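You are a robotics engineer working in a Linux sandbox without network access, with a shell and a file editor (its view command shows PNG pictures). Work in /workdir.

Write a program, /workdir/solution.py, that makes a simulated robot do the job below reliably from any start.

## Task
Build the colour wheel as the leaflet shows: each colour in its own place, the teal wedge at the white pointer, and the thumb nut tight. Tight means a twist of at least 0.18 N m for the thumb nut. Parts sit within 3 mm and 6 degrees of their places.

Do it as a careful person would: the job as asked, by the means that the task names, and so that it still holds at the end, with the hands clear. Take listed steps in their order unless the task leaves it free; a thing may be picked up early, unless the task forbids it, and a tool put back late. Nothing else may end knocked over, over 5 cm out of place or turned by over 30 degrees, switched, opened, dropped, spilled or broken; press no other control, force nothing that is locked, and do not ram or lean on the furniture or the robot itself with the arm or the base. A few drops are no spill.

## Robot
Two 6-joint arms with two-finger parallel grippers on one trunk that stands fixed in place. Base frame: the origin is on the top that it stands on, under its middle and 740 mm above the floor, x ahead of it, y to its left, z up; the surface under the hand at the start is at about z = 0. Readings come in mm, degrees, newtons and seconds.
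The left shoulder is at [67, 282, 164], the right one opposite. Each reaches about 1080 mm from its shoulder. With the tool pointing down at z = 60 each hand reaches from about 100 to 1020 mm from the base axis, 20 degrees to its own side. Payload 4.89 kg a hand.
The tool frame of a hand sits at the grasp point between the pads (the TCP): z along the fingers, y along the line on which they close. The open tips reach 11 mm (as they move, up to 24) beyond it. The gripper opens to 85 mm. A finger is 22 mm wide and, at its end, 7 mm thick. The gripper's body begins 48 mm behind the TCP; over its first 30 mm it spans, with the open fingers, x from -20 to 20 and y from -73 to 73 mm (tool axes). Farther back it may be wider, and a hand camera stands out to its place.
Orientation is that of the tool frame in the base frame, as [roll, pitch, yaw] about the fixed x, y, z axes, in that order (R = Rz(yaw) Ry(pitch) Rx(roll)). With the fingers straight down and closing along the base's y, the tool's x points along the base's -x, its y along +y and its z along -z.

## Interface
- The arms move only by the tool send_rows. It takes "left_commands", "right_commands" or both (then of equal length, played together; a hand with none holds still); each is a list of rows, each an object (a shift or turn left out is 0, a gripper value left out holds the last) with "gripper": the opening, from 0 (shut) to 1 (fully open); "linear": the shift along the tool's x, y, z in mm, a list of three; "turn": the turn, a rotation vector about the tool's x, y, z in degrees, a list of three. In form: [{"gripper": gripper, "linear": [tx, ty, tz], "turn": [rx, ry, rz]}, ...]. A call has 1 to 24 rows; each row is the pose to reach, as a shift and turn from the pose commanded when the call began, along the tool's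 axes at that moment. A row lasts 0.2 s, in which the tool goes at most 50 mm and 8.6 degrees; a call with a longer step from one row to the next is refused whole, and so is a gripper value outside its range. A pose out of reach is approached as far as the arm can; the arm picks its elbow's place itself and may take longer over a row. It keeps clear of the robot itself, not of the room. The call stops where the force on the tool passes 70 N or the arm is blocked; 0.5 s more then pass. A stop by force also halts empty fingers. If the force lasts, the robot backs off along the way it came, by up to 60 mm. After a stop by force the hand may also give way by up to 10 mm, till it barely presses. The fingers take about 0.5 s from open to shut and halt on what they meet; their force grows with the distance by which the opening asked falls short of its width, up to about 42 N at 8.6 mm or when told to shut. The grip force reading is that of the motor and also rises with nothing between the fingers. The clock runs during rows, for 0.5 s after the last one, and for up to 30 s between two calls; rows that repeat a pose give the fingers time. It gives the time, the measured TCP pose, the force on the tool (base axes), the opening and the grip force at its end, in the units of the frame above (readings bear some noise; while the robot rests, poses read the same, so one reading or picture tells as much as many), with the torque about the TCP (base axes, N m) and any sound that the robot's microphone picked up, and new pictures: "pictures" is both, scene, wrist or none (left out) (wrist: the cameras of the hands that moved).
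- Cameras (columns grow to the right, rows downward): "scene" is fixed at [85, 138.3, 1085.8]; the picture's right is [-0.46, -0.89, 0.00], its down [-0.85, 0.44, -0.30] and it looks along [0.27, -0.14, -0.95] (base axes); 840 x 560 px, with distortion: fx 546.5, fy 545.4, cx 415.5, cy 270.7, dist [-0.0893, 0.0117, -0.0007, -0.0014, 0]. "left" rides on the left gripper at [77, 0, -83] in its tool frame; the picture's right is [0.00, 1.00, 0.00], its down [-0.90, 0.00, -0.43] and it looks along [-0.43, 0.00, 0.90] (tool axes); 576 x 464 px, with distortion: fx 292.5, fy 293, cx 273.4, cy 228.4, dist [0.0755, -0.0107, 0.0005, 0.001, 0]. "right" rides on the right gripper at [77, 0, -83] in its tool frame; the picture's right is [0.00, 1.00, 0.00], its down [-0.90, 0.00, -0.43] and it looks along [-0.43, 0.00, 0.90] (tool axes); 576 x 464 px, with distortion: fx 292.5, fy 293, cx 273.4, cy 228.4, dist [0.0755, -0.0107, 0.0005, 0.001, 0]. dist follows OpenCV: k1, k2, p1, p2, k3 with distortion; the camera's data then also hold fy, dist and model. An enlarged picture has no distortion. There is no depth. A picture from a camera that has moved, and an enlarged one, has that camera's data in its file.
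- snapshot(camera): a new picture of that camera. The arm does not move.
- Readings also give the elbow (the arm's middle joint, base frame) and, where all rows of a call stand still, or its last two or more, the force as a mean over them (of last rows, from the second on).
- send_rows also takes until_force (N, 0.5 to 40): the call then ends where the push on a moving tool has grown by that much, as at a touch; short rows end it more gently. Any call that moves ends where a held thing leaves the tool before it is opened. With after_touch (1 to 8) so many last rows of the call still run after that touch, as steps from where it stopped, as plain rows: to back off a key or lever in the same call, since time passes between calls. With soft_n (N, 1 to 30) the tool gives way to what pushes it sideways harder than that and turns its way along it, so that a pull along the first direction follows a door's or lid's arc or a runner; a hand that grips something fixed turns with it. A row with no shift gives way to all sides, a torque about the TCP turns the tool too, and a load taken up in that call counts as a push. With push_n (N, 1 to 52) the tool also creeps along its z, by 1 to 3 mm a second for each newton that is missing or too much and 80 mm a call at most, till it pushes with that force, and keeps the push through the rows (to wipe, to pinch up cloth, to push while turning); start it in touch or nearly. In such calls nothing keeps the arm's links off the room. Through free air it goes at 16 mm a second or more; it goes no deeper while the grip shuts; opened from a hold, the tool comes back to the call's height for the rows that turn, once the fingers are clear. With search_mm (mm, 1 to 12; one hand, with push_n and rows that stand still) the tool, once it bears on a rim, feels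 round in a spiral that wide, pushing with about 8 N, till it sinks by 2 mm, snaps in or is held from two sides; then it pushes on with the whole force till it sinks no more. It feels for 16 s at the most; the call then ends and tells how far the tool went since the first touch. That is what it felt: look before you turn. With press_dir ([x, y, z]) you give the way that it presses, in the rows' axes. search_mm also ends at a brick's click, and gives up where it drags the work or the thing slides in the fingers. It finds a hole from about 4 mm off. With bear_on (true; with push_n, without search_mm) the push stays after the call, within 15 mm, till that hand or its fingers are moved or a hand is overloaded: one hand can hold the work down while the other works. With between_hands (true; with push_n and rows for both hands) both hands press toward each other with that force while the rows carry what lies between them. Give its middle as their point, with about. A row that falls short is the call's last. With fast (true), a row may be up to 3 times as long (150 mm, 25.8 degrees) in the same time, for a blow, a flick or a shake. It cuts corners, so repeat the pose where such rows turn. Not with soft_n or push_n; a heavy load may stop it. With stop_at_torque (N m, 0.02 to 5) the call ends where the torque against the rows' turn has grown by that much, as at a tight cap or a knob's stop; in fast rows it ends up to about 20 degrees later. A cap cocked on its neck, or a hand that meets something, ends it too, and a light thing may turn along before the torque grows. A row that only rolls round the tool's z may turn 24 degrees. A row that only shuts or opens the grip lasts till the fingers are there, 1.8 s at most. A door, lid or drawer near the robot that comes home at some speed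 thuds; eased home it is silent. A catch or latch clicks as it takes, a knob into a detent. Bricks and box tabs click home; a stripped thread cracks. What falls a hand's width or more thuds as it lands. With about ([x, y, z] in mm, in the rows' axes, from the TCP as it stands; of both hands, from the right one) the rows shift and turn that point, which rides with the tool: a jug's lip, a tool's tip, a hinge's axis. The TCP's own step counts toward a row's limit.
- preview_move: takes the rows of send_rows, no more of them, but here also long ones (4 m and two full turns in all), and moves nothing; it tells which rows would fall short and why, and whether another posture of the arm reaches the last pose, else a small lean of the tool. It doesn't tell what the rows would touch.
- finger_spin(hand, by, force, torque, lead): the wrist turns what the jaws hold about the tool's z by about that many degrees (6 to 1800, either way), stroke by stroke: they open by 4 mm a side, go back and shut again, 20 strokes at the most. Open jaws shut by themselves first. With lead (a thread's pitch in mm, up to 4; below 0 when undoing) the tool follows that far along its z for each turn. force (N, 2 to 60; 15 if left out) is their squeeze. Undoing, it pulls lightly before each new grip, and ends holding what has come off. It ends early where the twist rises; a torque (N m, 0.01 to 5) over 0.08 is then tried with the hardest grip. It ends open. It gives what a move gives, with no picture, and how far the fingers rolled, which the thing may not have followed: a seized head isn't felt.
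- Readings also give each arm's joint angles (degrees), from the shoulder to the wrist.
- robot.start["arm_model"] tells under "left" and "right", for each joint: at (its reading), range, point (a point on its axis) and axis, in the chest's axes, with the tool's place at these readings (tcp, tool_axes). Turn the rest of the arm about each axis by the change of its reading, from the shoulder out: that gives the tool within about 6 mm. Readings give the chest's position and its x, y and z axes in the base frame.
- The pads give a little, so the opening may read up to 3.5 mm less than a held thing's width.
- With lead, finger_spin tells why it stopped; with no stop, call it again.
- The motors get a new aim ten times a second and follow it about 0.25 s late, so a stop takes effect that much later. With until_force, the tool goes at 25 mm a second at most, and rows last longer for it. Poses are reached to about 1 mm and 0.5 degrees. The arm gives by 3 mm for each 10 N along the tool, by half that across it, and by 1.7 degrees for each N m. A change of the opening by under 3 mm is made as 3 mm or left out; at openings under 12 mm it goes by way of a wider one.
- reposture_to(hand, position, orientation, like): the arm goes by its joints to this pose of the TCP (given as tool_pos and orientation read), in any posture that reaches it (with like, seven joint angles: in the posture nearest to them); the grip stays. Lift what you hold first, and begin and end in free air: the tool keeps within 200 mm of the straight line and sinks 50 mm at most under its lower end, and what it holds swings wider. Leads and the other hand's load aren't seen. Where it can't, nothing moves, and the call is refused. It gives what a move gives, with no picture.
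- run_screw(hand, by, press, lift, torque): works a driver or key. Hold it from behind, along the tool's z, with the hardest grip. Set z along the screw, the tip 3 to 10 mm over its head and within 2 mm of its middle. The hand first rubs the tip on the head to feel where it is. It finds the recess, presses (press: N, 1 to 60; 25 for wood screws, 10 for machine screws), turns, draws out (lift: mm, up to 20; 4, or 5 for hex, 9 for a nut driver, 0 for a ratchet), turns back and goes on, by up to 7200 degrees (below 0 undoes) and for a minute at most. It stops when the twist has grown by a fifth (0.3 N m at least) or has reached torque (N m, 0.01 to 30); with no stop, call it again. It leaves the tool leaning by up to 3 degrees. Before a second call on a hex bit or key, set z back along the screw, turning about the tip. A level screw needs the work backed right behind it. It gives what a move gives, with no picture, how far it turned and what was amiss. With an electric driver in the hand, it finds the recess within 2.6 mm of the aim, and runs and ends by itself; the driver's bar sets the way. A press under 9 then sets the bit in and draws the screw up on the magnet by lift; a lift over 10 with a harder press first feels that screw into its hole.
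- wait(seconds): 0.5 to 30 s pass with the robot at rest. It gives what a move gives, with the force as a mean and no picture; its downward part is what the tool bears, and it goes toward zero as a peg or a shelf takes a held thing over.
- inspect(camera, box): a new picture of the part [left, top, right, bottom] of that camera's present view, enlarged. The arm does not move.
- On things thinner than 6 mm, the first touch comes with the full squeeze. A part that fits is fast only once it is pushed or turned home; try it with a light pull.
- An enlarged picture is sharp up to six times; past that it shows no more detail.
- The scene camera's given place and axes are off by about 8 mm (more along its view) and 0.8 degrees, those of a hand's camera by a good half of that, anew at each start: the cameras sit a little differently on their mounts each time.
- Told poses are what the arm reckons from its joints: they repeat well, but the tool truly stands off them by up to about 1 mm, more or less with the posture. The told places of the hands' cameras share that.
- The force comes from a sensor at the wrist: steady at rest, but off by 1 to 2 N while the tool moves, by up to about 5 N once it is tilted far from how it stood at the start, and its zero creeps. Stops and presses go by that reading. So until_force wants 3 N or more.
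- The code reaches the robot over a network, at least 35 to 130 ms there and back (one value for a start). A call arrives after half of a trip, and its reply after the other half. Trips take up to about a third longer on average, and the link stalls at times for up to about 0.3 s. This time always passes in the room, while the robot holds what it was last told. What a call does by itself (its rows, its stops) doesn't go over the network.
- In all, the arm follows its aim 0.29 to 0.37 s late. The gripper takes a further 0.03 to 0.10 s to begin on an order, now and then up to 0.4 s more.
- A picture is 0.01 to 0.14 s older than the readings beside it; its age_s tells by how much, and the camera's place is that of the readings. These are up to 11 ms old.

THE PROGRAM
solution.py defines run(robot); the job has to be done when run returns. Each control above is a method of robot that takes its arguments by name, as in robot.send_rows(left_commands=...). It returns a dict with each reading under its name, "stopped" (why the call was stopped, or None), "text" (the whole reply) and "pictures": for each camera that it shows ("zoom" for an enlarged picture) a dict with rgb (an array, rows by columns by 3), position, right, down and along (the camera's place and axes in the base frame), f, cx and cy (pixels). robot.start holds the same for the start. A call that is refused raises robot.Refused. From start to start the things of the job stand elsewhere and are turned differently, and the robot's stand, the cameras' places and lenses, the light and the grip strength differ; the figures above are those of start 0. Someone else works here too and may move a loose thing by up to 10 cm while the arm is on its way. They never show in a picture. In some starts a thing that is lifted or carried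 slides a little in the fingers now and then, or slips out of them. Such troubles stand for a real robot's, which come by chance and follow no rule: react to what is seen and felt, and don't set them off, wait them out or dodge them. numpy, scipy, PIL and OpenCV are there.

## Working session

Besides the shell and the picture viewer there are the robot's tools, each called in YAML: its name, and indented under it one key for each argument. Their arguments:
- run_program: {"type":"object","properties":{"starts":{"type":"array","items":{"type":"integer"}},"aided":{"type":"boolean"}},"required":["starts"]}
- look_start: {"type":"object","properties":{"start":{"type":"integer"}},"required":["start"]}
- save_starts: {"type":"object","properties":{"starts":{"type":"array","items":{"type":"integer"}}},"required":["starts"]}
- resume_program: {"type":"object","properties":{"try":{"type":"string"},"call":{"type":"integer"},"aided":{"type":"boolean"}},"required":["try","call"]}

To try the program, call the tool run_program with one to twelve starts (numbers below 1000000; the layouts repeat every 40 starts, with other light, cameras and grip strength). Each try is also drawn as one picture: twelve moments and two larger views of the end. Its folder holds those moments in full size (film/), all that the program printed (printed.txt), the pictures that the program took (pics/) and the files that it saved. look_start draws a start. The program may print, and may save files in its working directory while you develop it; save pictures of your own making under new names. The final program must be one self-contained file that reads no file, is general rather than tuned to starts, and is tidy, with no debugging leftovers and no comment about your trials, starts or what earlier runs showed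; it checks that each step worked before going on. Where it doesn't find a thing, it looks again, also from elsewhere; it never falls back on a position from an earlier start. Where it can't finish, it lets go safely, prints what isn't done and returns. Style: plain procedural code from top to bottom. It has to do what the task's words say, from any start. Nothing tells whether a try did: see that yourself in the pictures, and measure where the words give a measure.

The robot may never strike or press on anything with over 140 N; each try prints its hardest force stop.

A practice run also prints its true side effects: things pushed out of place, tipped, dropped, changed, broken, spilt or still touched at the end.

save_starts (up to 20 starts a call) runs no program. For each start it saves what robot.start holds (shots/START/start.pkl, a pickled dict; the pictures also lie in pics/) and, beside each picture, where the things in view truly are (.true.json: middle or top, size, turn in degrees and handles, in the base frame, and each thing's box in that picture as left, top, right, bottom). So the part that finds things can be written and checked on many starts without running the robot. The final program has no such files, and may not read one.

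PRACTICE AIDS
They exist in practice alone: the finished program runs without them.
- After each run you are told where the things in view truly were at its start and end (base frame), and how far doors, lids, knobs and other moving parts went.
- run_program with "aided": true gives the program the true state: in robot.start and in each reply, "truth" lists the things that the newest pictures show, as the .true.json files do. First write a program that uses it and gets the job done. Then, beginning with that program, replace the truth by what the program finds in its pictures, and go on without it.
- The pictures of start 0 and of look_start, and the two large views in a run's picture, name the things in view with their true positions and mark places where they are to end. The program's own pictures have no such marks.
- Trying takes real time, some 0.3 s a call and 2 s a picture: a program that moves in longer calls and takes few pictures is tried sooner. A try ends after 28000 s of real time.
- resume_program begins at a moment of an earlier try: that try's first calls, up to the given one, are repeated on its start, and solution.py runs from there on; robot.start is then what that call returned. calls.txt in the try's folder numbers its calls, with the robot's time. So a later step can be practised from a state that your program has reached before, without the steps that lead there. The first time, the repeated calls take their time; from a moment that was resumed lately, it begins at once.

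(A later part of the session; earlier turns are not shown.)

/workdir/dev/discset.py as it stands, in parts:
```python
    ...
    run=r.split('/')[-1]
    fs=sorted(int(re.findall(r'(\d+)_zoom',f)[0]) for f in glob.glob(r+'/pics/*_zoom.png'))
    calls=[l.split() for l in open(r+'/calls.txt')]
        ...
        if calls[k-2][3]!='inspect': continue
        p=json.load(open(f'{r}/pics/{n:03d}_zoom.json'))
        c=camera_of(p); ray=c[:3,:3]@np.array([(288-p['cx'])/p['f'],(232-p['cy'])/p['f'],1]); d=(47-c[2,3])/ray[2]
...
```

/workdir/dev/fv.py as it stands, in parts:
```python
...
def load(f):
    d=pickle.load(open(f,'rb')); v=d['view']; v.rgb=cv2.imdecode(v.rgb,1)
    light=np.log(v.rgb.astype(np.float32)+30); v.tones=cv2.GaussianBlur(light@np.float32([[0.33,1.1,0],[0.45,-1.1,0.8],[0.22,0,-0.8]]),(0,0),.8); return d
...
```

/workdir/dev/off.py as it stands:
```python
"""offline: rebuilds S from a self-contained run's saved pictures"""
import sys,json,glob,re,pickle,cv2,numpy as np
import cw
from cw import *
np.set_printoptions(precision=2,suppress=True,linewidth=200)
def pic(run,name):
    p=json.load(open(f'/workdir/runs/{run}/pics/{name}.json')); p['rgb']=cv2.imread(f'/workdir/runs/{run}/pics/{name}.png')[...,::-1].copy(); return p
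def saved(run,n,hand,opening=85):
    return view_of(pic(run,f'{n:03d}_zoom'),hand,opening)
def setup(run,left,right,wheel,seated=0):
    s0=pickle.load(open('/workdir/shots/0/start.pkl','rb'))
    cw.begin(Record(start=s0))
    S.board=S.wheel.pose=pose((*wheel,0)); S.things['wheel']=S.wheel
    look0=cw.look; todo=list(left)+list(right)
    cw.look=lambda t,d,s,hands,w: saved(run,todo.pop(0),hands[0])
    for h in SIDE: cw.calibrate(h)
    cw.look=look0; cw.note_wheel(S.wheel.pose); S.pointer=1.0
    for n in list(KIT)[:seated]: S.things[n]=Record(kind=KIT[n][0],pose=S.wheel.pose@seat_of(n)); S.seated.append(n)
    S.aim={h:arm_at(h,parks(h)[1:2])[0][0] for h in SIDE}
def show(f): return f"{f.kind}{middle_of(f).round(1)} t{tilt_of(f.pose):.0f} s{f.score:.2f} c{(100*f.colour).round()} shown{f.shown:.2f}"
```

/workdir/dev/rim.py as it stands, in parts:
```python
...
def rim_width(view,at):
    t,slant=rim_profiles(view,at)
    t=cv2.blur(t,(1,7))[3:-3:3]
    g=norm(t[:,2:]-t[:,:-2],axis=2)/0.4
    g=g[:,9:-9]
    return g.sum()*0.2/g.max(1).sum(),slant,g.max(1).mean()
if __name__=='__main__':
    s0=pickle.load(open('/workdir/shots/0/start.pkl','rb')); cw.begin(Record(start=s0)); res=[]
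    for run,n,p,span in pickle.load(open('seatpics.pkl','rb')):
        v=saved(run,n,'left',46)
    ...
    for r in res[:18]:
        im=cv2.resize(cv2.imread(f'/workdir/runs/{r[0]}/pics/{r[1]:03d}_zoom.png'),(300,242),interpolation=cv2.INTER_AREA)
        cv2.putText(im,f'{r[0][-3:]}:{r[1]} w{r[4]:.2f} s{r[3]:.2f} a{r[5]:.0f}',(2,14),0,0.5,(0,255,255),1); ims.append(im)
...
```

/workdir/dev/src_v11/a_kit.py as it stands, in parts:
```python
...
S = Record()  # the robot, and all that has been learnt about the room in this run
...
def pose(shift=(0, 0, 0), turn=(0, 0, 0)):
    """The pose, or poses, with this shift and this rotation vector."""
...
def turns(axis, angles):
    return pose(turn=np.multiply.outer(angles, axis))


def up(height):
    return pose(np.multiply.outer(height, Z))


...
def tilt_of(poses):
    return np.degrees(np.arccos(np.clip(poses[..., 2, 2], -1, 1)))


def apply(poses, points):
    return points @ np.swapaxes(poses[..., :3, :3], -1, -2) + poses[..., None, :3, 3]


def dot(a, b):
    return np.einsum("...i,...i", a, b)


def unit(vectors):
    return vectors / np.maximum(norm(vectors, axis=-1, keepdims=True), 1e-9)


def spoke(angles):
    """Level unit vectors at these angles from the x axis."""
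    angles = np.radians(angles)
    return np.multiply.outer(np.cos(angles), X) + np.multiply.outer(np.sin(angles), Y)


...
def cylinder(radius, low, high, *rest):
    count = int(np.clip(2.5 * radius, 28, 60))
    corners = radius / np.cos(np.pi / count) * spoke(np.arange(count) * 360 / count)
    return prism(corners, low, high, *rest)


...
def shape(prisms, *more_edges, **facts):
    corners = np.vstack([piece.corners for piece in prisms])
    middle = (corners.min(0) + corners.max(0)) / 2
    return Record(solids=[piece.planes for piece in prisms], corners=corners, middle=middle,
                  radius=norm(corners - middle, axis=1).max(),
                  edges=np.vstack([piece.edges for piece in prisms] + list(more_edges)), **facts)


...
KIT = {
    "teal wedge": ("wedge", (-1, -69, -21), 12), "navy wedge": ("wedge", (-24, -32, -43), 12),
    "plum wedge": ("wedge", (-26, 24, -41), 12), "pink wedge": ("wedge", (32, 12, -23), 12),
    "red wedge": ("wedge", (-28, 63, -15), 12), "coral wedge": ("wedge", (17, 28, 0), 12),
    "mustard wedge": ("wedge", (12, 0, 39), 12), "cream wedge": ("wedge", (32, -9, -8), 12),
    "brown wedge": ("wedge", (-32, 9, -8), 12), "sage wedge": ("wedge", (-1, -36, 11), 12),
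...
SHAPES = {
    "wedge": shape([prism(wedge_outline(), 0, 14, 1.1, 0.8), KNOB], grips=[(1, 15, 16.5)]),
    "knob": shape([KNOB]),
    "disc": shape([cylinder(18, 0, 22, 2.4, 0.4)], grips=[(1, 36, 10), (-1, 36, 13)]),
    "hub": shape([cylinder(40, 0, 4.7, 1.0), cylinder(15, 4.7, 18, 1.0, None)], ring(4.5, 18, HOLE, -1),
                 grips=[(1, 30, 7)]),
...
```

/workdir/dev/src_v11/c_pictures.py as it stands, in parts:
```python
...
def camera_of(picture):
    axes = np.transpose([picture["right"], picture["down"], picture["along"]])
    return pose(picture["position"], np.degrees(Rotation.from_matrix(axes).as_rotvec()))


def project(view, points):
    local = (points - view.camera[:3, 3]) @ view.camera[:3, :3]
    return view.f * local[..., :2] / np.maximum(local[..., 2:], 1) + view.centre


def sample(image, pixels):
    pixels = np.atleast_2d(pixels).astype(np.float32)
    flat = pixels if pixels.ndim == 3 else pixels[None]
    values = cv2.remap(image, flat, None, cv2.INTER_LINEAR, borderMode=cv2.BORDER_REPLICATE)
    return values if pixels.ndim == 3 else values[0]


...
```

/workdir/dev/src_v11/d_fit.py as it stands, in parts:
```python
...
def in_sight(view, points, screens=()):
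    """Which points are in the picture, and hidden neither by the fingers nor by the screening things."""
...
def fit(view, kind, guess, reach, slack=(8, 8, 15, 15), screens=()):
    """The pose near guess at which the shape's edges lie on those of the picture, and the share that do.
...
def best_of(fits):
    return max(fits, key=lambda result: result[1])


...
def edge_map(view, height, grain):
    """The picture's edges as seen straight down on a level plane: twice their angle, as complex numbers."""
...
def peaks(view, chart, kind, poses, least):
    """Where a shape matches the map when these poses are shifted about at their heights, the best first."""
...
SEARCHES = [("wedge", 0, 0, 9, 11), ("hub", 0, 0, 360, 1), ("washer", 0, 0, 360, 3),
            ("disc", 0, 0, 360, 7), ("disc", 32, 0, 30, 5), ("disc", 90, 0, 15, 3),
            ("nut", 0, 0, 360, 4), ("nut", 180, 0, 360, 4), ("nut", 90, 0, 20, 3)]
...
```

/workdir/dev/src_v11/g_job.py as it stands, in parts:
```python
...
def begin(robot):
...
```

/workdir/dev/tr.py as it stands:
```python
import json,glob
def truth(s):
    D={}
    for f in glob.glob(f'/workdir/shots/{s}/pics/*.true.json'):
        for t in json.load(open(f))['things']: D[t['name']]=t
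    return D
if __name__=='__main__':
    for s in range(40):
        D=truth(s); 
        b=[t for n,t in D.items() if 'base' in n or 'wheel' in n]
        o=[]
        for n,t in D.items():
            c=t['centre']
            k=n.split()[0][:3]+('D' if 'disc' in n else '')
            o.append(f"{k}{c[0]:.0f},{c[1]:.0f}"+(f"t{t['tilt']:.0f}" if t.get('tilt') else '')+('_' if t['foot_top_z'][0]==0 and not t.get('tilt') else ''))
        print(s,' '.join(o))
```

View /workdir/dev/a.png

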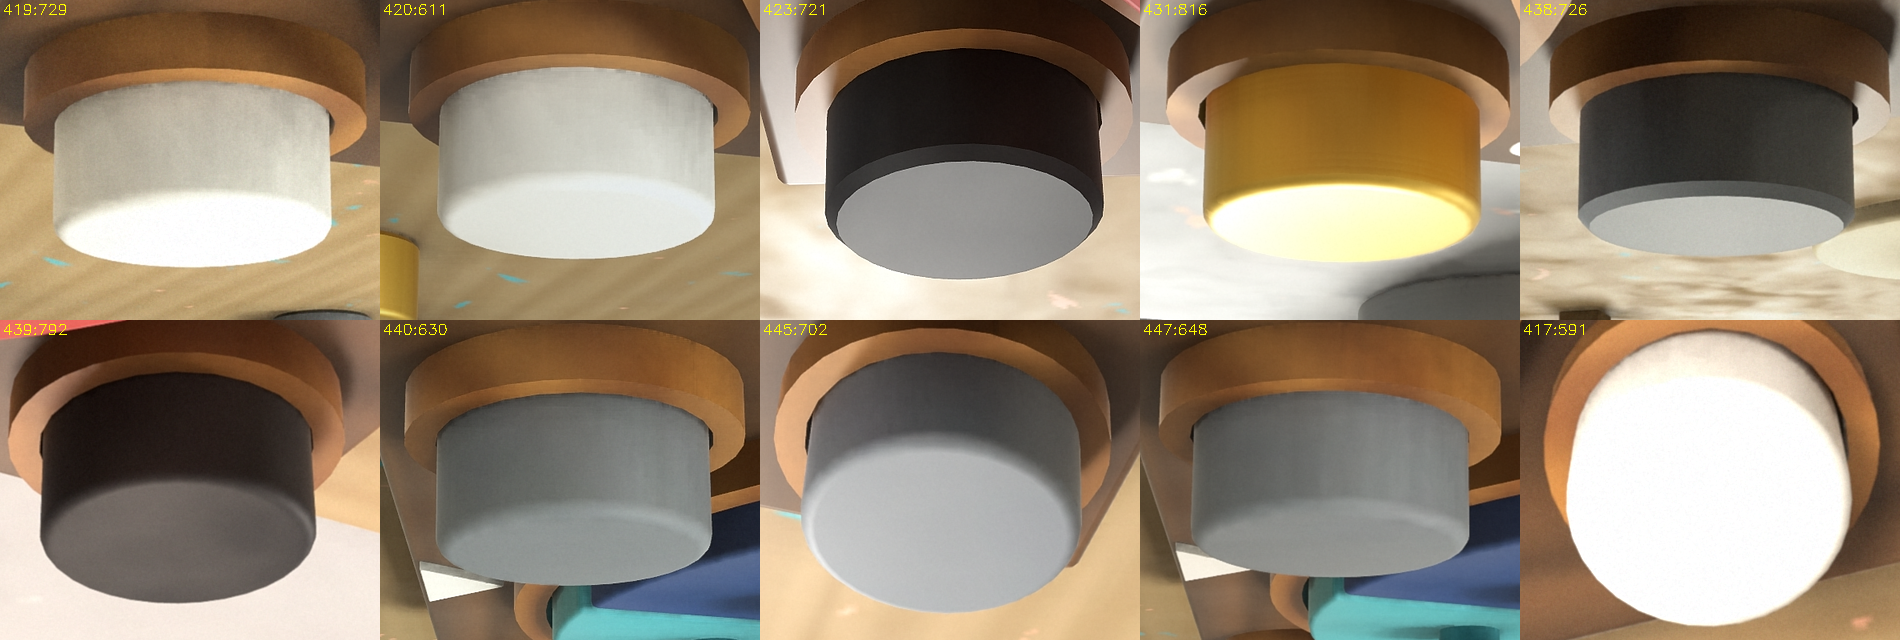

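```bash
cd /workdir/dev; export OMP_NUM_THREADS=1 OPENBLAS_NUM_THREADS=1; cat > closeset.py <<'E'
"""close looks at loose discs in self-contained runs"""
from off import *
from rim import rim_width
from tr import truth
import time
s0=pickle.load(open('/workdir/shots/0/start.pkl','rb')); cw.begin(Record(start=s0)); out=[]
KT=np.array([KIT[n][1] for n in list(KIT)[10:14]])
P=pickle.load(open('seatpics.pkl','rb'))
for run in sorted({p[0] for p in P}):
    r='/workdir/runs/'+run
    fs=sorted(int(re.findall(r'(\d+)_zoom',f)[0]) for f in glob.glob(r+'/pics/*_zoom.png'))
    mine=[(n,p) for rr,n,p,s in P if rr==run]
    corners=[]
    for n,p in mine:
        if (abs(p[0]-355)>70 and abs(p[0]-305)>70 or abs(p[0]-400)<12 or abs(p[0]-258)<12) and not any(norm(p-q)<30 for _,q in corners): corners.append((n,p))
    centre=np.mean([q for _,q in corners],0)*(1,1,0)
    S.board=S.wheel.pose=pose(centre); S.things={'wheel':S.wheel}
    first=fs[fs.index(corners[0][0])-16]; last=corners[-1][0]
    for n in fs:
        if not first<=n<=last: continue
        p=json.load(open(f'{r}/pics/{n:03d}_zoom.json')); c=camera_of(p)
        ray=c[:3,:3]@np.array([(288-p['cx'])/p['f'],(232-p['cy'])/p['f'],1]); d=(20-c[2,3])/ray[2]; span=576/p['f']*d; m=c[:3,3]+d*ray
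        if not(155<span<190) or np.abs(m-centre)[:2].max()<135: continue
        v=saved(run,n,'left'); chart=edge_map(v,23,1.3); fits=[]
        for kind,tilt,side,step,most in [s for s in SEARCHES if s[0]=='disc']:
            lying=turns(Y,tilt); lying=up(8-apply(lying,SHAPES[kind].corners)[:,2].min())@lying
            for g in islice((g for g in peaks(v,chart,kind,turns(Z,np.arange(0,360,step))@lying,0.16) if norm(apply(g,11*Z)[0]-m)<30),1):
                fits.append(fit(v,'disc',g,4,(8,8,8,15)))
        if fits:
            at,s=best_of(fits)
            if s>0.55:
                a=fit(v,'disc',at,2,(4,4,4,15)); b=fit(v,'disc',at@up(22)@turns(Y,180),2,(4,4,4,15))
                out.append((run,n,a,b))
print(len(out)); pickle.dump(out,open('closeset.pkl','wb'))
E
time python3 closeset.py
cat > close2.py <<'E'
from off import *
from rim import rim_width
s0=pickle.load(open('/workdir/shots/0/start.pkl','rb')); cw.begin(Record(start=s0)); res=[]
for run,n,a,b in pickle.load(open('closeset.pkl','rb')):
    v=saved(run,n,'left')
    if apply(inv(a[0]),v.camera[:3,3])[0,2]<11: a,b=b,a   # a: the rounded end faces the camera
    w,slant,g=rim_width(v,a[0]); res.append((w,run,n,a[1]-b[1],slant,g,tilt_of(a[0]),project(v,apply(a[0],11*Z))[0]))
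res.sort(key=lambda r:r[0]); res=[r for r in res if 13<r[4]<80]; print(len(res),np.percentile([r[0] for r in res],[0,5,10,15,25,50,100]),np.percentile([r[3] for r in res],[0,5,10,25,50,75,100]))
ims=[]
for r in res[:40]:
    x,y=r[7].astype(int); im=cv2.imread(f'/workdir/runs/{r[1]}/pics/{r[2]:03d}_zoom.png'); im=cv2.getRectSubPix(im,(190,190),(int(x),int(y)))
    cv2.putText(im,f'{r[1][-3:]}:{r[2]} w{r[0]:.2f} d{r[3]:+.2f}',(2,12),0,0.42,(0,255,255),1); cv2.putText(im,f'a{r[4]:.0f} t{r[6]:.0f}',(2,185),0,0.42,(0,255,255),1); ims.append(im)
cv2.imwrite('a.png',np.vstack([np.hstack(ims[i:i+10]) for i in range(0,40,10)]))
E
python3 close2.py
```

```text
156
151 [0.92 1.5  1.76 1.83 1.89 2.02 2.84] [-0.09 -0.05 -0.03 -0.02 -0.    0.03  0.18]
real	1m13.054s
user	1m10.590s
sys	0m3.224s
```

View /workdir/dev/a.png

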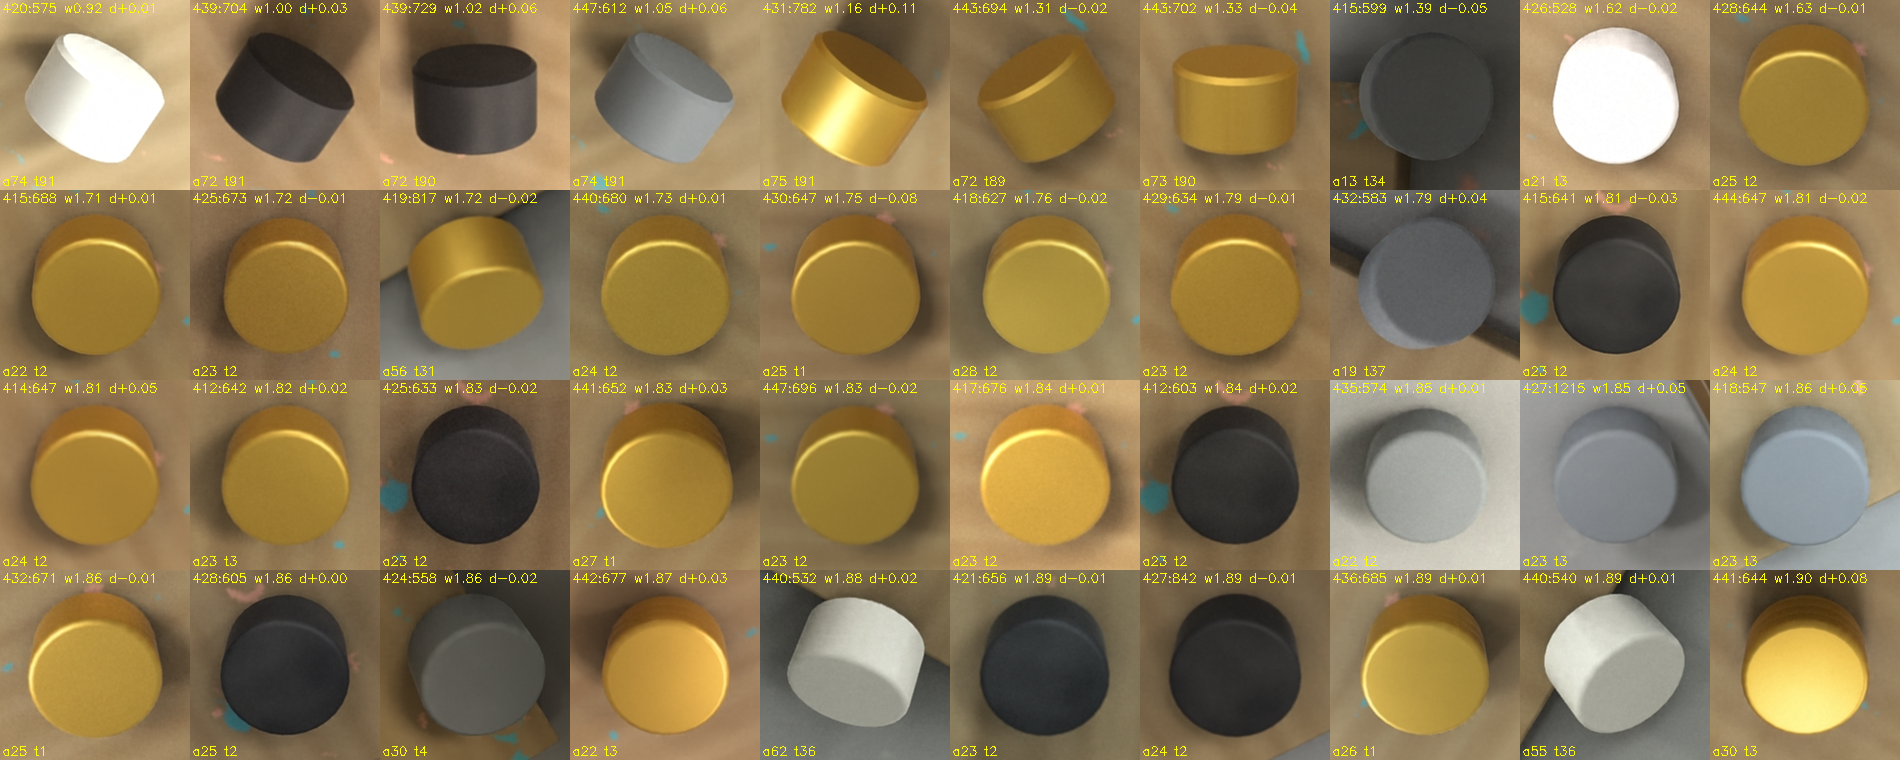

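```bash
cd /workdir/dev; python3 - <<'E'
import cv2,glob,numpy as np,re
def P(s,n):
    r=glob.glob(f'/workdir/runs/04[457]_start{s}')[0]; return cv2.imread(f'{r}/pics/{n:03d}_zoom.png')
def L(s):
    r=glob.glob(f'/workdir/runs/04[457]_start{s}')[0]; return sorted(int(re.findall(r'(\d+)_zoom',f)[0]) for f in glob.glob(r+'/pics/*_zoom.png'))
ims=[]
for s,last in (423,721),(438,726),(447,648):
    l=L(s); k=l.index(last)
    for n in [l[k-12],l[k-11],l[k-10],l[k-9],l[k-8],l[k-7],l[k-6],l[k-5]][-7:]:
        im=cv2.resize(P(s,n)[72:392,128:448],(270,270),interpolation=cv2.INTER_AREA); cv2.putText(im,f'{s}:{n}',(2,14),0,0.5,(0,255,255),1); ims.append(im)
for s,n in (438,996),(438,1000),(438,1005),(438,1009),(438,1013),(438,1017),(438,1025):
    im=cv2.resize(P(s,n)[72:392,128:448],(270,270),interpolation=cv2.INTER_AREA); cv2.putText(im,f'{s}:{n}',(2,14),0,0.5,(0,255,255),1); ims.append(im)
cv2.imwrite('a.png',np.vstack([np.hstack(ims[i:i+7]) for i in range(0,28,7)]))
E
```

```text
(no output)
```

View /workdir/dev/a.png

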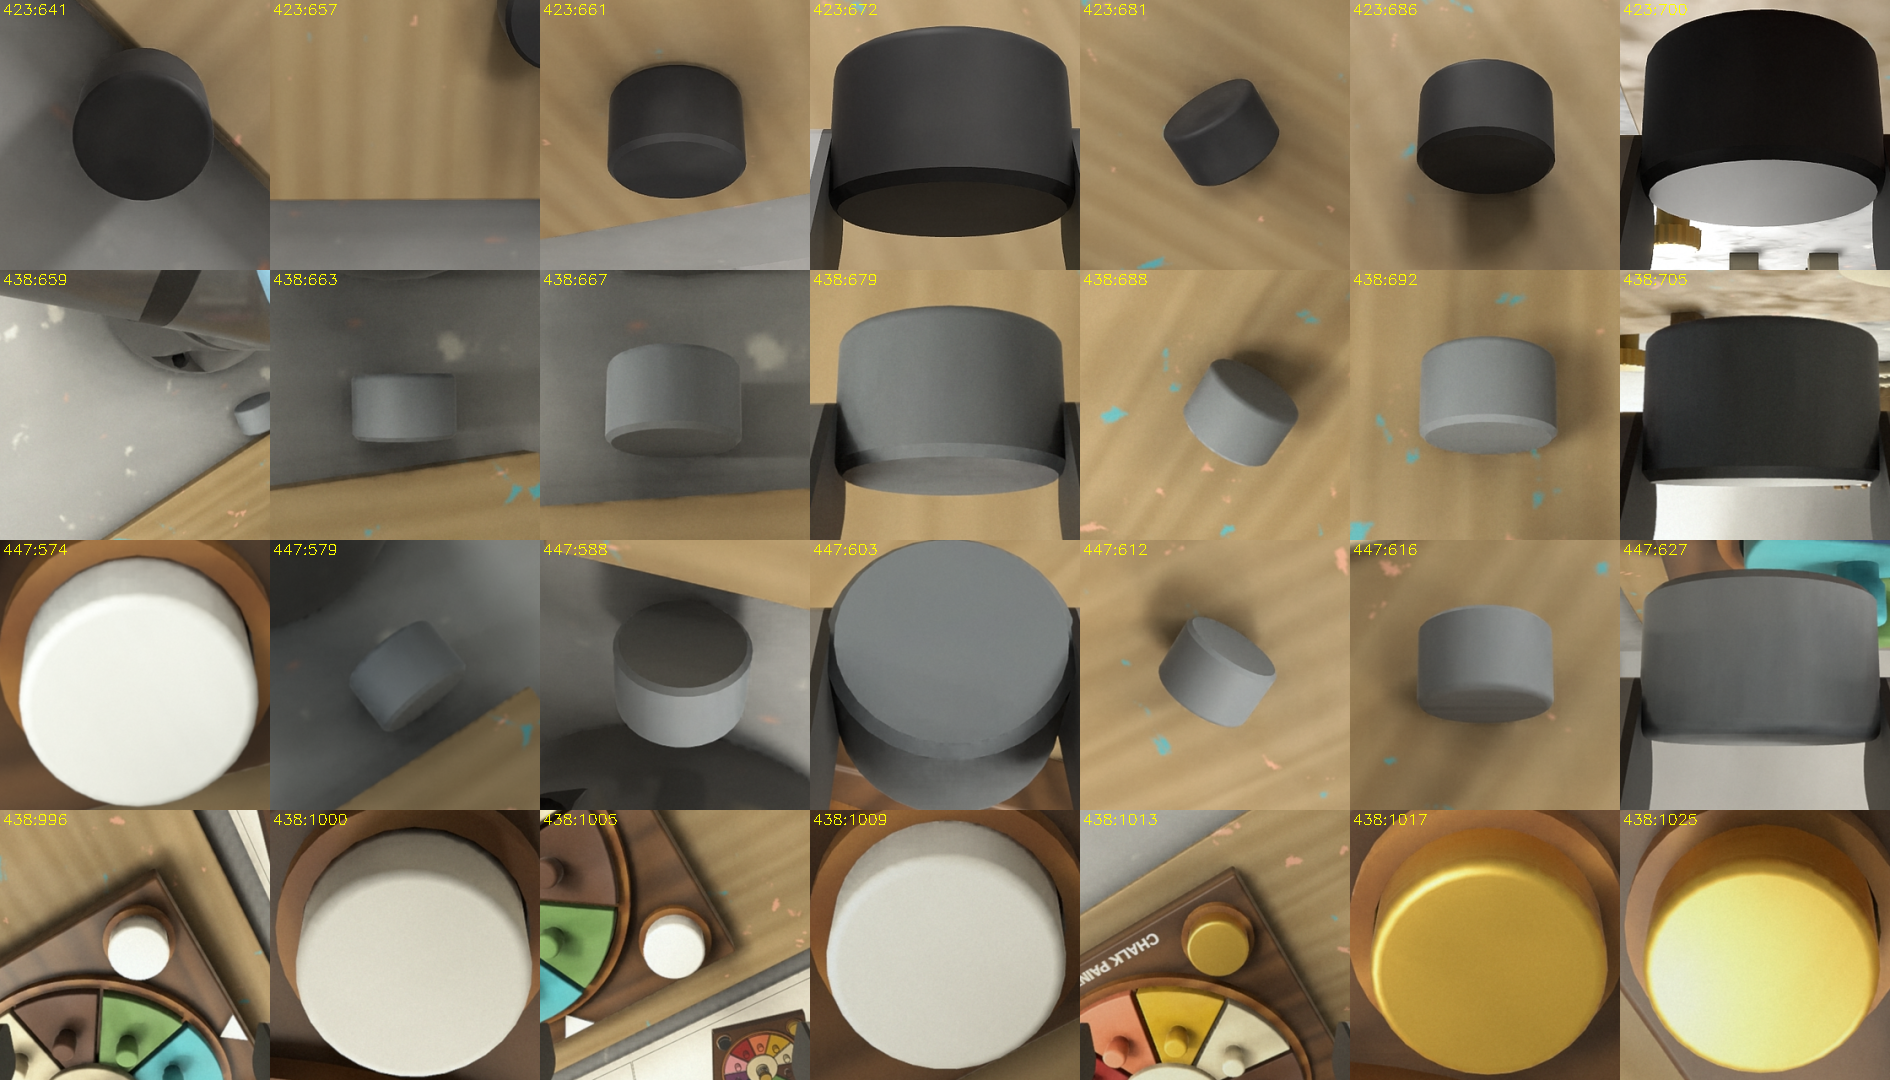

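```bash
cd /workdir/dev; export OMP_NUM_THREADS=1 OPENBLAS_NUM_THREADS=1; cat > heldset.py <<'E'
"""held and seated close-ups of discs, fitted with a symmetric model"""
from off import *
s0=pickle.load(open('/workdir/shots/0/start.pkl','rb')); cw.begin(Record(start=s0)); out=[]
SHAPES['sym']=shape([cylinder(18,0,22,2.4,2.4)])
P=pickle.load(open('seatpics.pkl','rb'))
for run in sorted({p[0] for p in P}):
    r='/workdir/runs/'+run
    fs=sorted(int(re.findall(r'(\d+)_zoom',f)[0]) for f in glob.glob(r+'/pics/*_zoom.png'))
    mine=[(n,p) for rr,n,p,s in P if rr==run]; corners=[]
    for n,p in mine:
        if (abs(p[0]-355)>70 and abs(p[0]-305)>70 or abs(p[0]-400)<12 or abs(p[0]-258)<12) and not any(norm(p-q)<30 for _,q in corners): corners.append((n,p))
    first=fs[fs.index(corners[0][0])-12]; last=corners[-1][0]
    for n in fs:
        if not first<=n<=last: continue
        p=json.load(open(f'{r}/pics/{n:03d}_zoom.json')); c=camera_of(p)
        ray=c[:3,:3]@np.array([(288-p['cx'])/p['f'],(232-p['cy'])/p['f'],1]); d=p['f']*75/576
        seated=n in [k for k,_ in corners]
        if not(100<d<140 or seated): continue
        v=saved(run,n,'left',46 if seated else 36); m=c[:3,3]+d*ray
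        if not seated and norm(apply(inv(v.tool),m)[0]-22*Z)>28: continue
        base=pose(m); base[:3,:3]=c[:3,:3]
        gs=[pose(m-11*Z)] if seated else [base@turns(X,a)@up(-11) for a in range(0,180,15)]
        at,s=best_of(fit(v,'sym',g,5,(6,6,8,8)) for g in gs)
        at,s=fit(v,'sym',at,2,(6,6,8,8))
        if s>0.5:
            if apply(inv(at),v.camera[:3,3])[0,2]<11: at=at@up(22)@turns(Y,180)
            out.append((run,n,seated,at,s,fit(v,'disc',at,2,(6,6,8,8))))
print(len(out)); pickle.dump(out,open('heldset.pkl','wb'))
for seated in False,True:
    o=[x for x in out if x[2]==seated]
    print(seated,len(o),'sym',np.percentile([x[4] for x in o],[0,10,50,90]),'old',np.percentile([x[5][1] for x in o],[0,10,50,90]),'foot shift',np.percentile([norm((x[3]-x[5][0])[:3,3]) for x in o],[10,50,90]),'tilt',np.percentile([tilt_of(inv(x[3])@x[5][0]) for x in o],[10,50,90]))
E
time python3 heldset.py
```

```text
413
False 294 sym [0.51 0.69 0.78 0.83] old [0.48 0.69 0.8  0.86] foot shift [0.51 1.39 2.05] tilt [0.68 1.72 3.37]
True 119 sym [0.5  0.52 0.6  0.9 ] old [0.42 0.44 0.56 0.9 ] foot shift [0.09 0.68 1.91] tilt [0.17 1.11 5.4 ]
real	1m11.761s
user	1m10.227s
sys	0m0.943s
```

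```bash
cd /workdir/dev; export OMP_NUM_THREADS=1 OPENBLAS_NUM_THREADS=1; cat > crisp.py <<'E'
from off import *
def crispness(view,at,dbg=False):
    """For the disc's underside and its top: how much of the change of tone round its rim comes in crisp steps."""
    eye,result=apply(inv(at),view.camera[:3,3])[0],[]
    out=spoke(np.degrees(np.arctan2(eye[1],eye[0]))+np.arange(-180,180,2.0))
    for height,face in (0,-Z),(22,Z):
        bevel=unit(out+face); steps=[]
        for border,side in (16.2*out+height*Z,face+0*out),(18*out+height*Z-1.8*face,out):
            sight=unit(eye-border); across=unit(np.cross(np.cross(Z,out),sight))
            scan=border[:,None]+np.arange(-1.5,1.51,0.125)[:,None]*across[:,None]
            scan=apply(at,scan.reshape(-1,3)).reshape(scan.shape)
            seen=(dot(sight,bevel)>0.6)&(dot(sight,side)>0.2)&in_sight(view,scan[:,12])
            tones=cv2.blur(sample(view.tones,project(view,scan)),(1,5))
            change=tones[:,2:]-tones[:,:-2]
            sharp=norm(change[:,3:-3]-(change[:,:-6]+change[:,6:])/2,axis=2)[:,3:-3].max(1)
            broad=norm(change,axis=2).sum(1)/2
            steps.append(np.c_[sharp,broad][seen])
        s=np.vstack(steps)
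        result.append((len(s),s[:,0].sum()/(s[:,1].sum()+0.01*len(s)+1e-9),s[:,0].mean() if len(s) else 0))
    return result
if __name__=='__main__':
    s0=pickle.load(open('/workdir/shots/0/start.pkl','rb')); cw.begin(Record(start=s0)); res=[]
    for run,n,seated,at,s,old in pickle.load(open('heldset.pkl','rb')):
        v=saved(run,n,'left',46 if seated else 36)
        far,near=crispness(v,old[0]); eye=apply(inv(at),v.camera[:3,3])[0]
        res.append((near[1],run,n,near,far,np.degrees(np.arccos(unit(eye-11*Z)[2])),project(v,apply(at,11*Z))[0]))
    res.sort(key=lambda r:-r[0]); print(np.percentile([r[0] for r in res],[0,10,50,75,90,95,100]))
    ims=[]
    for r in res[:50]:
        x,y=r[6]; im=cv2.imread(f'/workdir/runs/{r[1]}/pics/{r[2]:03d}_zoom.png'); im=cv2.resize(cv2.getRectSubPix(im,(330,330),(int(x),int(y))),(190,190),interpolation=cv2.INTER_AREA)
        cv2.putText(im,f'{r[1][-3:]}:{r[2]} c{r[0]:.2f} n{r[3][0]}',(2,12),0,0.42,(0,255,255),1); cv2.putText(im,f'a{r[5]:.0f} far{r[4][1]:.2f} n{r[4][0]}',(2,185),0,0.42,(0,255,255),1); ims.append(im)
    cv2.imwrite('a.png',np.vstack([np.hstack(ims[i:i+10]) for i in range(0,50,10)]))
E
time python3 crisp.py
```

```text
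[0.03 0.06 0.08 0.09 0.11 0.14 0.65]
real	0m13.528s
user	0m12.997s
sys	0m0.448s
```

View /workdir/dev/a.png

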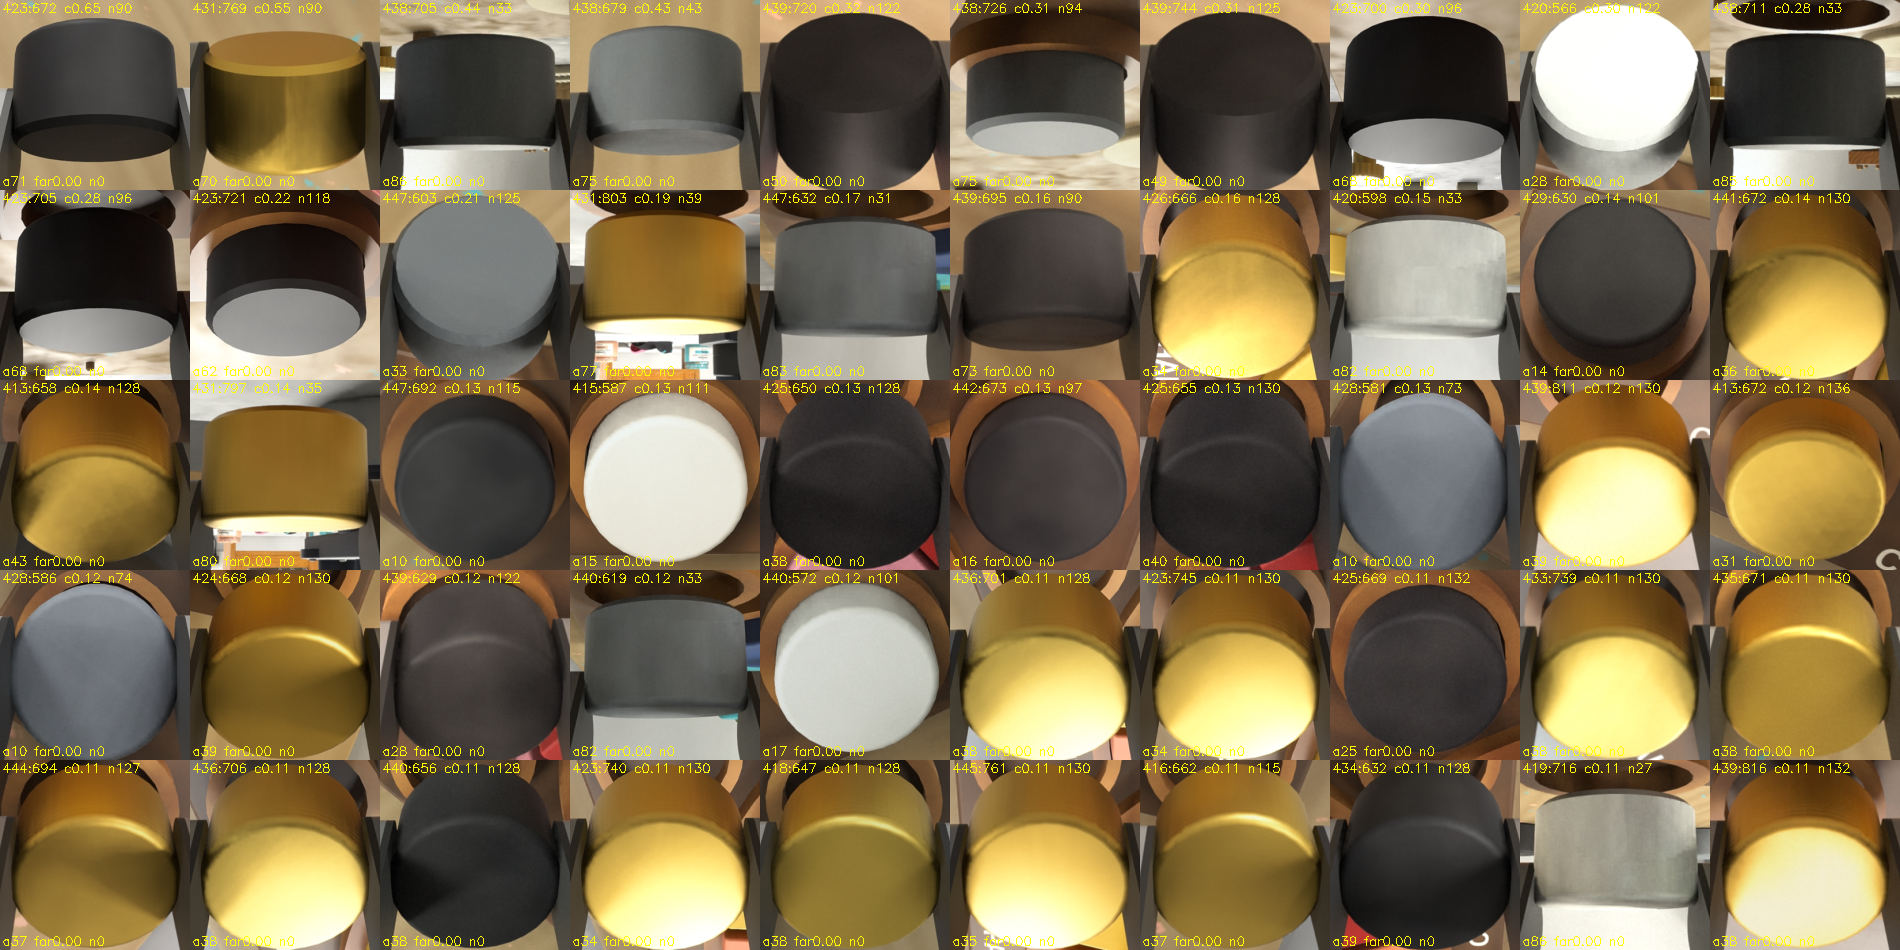

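```bash
cd /workdir/dev; export OMP_NUM_THREADS=1 OPENBLAS_NUM_THREADS=1; cat > crisp2.py <<'E'
from off import *
import itertools
CR={(423,672),(431,769),(438,705),(438,679),(439,720),(438,726),(439,744),(423,700),(420,566),(438,711),(423,705),(423,721),(447,603)}
def scans(view,at):
    eye=apply(inv(at),view.camera[:3,3])[0]; out=spoke(np.arange(0,360,2.0)+np.degrees(np.arctan2(eye[1],eye[0]))+180); res=[]
    height,face=22,Z
    for border,side in (16.2*out+height*Z,face+0*out),(18*out+height*Z-1.8*face,out):
        sight=unit(eye-border); across=unit(np.cross(np.cross(Z,out),sight))
        scan=border[:,None]+np.arange(-2,2.01,0.125)[:,None]*across[:,None]
        scan=apply(at,scan.reshape(-1,3)).reshape(scan.shape)
        res.append((sample(view.tones,project(view,scan)),dot(sight,unit(out+face)),dot(sight,side),in_sight(view,scan[:,16])))
    return res
if __name__=='__main__':
    import os
    if not os.path.exists('scans.pkl'):
        s0=pickle.load(open('/workdir/shots/0/start.pkl','rb')); cw.begin(Record(start=s0)); D=[]
        for run,n,seated,at,s,old in pickle.load(open('heldset.pkl','rb')):
            v=saved(run,n,'left',46 if seated else 36); eye=apply(inv(at),v.camera[:3,3])[0]
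            D.append(((int(run[-3:]),n),np.degrees(np.arccos(unit(eye-11*Z)[2])),scans(v,old[0]),scans(v,at)))
        pickle.dump(D,open('scans.pkl','wb'))
    D=pickle.load(open('scans.pkl','rb'))
    def feat(sc,blur,gap,reach,floor,cb,cs):
        S_=[]
        for tones,b,s,vis in sc:
            t=cv2.blur(tones,(1,blur)); ch=t[:,2:]-t[:,:-2]; m=15
            mid=ch[:,m-reach:m+reach+1]; a=ch[:,m-reach-gap:m+reach+1-gap]; c=ch[:,m-reach+gap:m+reach+1+gap]
            slope=norm(mid,axis=2); sharp=slope-np.maximum(norm(a,axis=2),norm(c,axis=2))
            S_.append(np.c_[np.maximum(sharp.max(1),0),slope.max(1)][(b>cb)&(s>cs)&vis])
        s=np.vstack(S_)
        return s[:,0].sum()/(s[:,1].sum()+floor*len(s)+1e-9)
    out=[]
    for which in 2,3:
      for p in itertools.product((5,9),(2,3,4),(5,8),(0.004,0.012),(0.6,),(0.2,)):
        f=np.array([feat(d[which],*p) for d in D]); c=np.array([d[0] in CR for d in D]); ok=np.array([20<d[1]<78 for d in D])
        out.append((f[c&ok].min()/f[~c&ok].max(),which,p,np.sort(f[c&ok])[:3],np.sort(f[~c&ok])[-3:],np.median(f[~c&ok]),f[c].min(),f[~c].max()))
    for o in sorted(out,key=lambda o:-o[0])[:8]+[x for x in sorted(out,key=lambda o:-o[0]) if x[1]==2][:5]: print(*[np.round(x,2) if not isinstance(x,tuple) else x for x in o])
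E
time python3 crisp2.py
```

```text
1.54 2 (9, 2, 8, 0.012, 0.6, 0.2) [0.51 0.52 0.53] [0.26 0.27 0.33] 0.12 0.51 0.39
1.5 2 (5, 2, 8, 0.012, 0.6, 0.2) [0.52 0.55 0.55] [0.29 0.29 0.34] 0.13 0.52 0.44
1.46 2 (5, 2, 8, 0.004, 0.6, 0.2) [0.56 0.59 0.61] [0.33 0.34 0.39] 0.15 0.56 0.46
1.44 2 (9, 3, 8, 0.004, 0.6, 0.2) [0.76 0.77 0.79] [0.5  0.53 0.53] 0.23 0.76 0.55
1.44 2 (9, 2, 8, 0.004, 0.6, 0.2) [0.54 0.54 0.58] [0.29 0.32 0.37] 0.14 0.54 0.42
1.36 2 (5, 3, 8, 0.004, 0.6, 0.2) [0.72 0.75 0.83] [0.52 0.53 0.53] 0.24 0.72 0.6
1.28 2 (9, 3, 8, 0.012, 0.6, 0.2) [0.66 0.67 0.76] [0.46 0.47 0.52] 0.2 0.66 0.52
1.22 2 (5, 3, 8, 0.012, 0.6, 0.2) [0.63 0.65 0.77] [0.47 0.49 0.52] 0.21 0.63 0.58
1.54 2 (9, 2, 8, 0.012, 0.6, 0.2) [0.51 0.52 0.53] [0.26 0.27 0.33] 0.12 0.51 0.39
1.5 2 (5, 2, 8, 0.012, 0.6, 0.2) [0.52 0.55 0.55] [0.29 0.29 0.34] 0.13 0.52 0.44
1.46 2 (5, 2, 8, 0.004, 0.6, 0.2) [0.56 0.59 0.61] [0.33 0.34 0.39] 0.15 0.56 0.46
1.44 2 (9, 3, 8, 0.004, 0.6, 0.2) [0.76 0.77 0.79] [0.5  0.53 0.53] 0.23 0.76 0.55
1.44 2 (9, 2, 8, 0.004, 0.6, 0.2) [0.54 0.54 0.58] [0.29 0.32 0.37] 0.14 0.54 0.42
real	0m23.232s
user	0m22.478s
sys	0m0.661s
```

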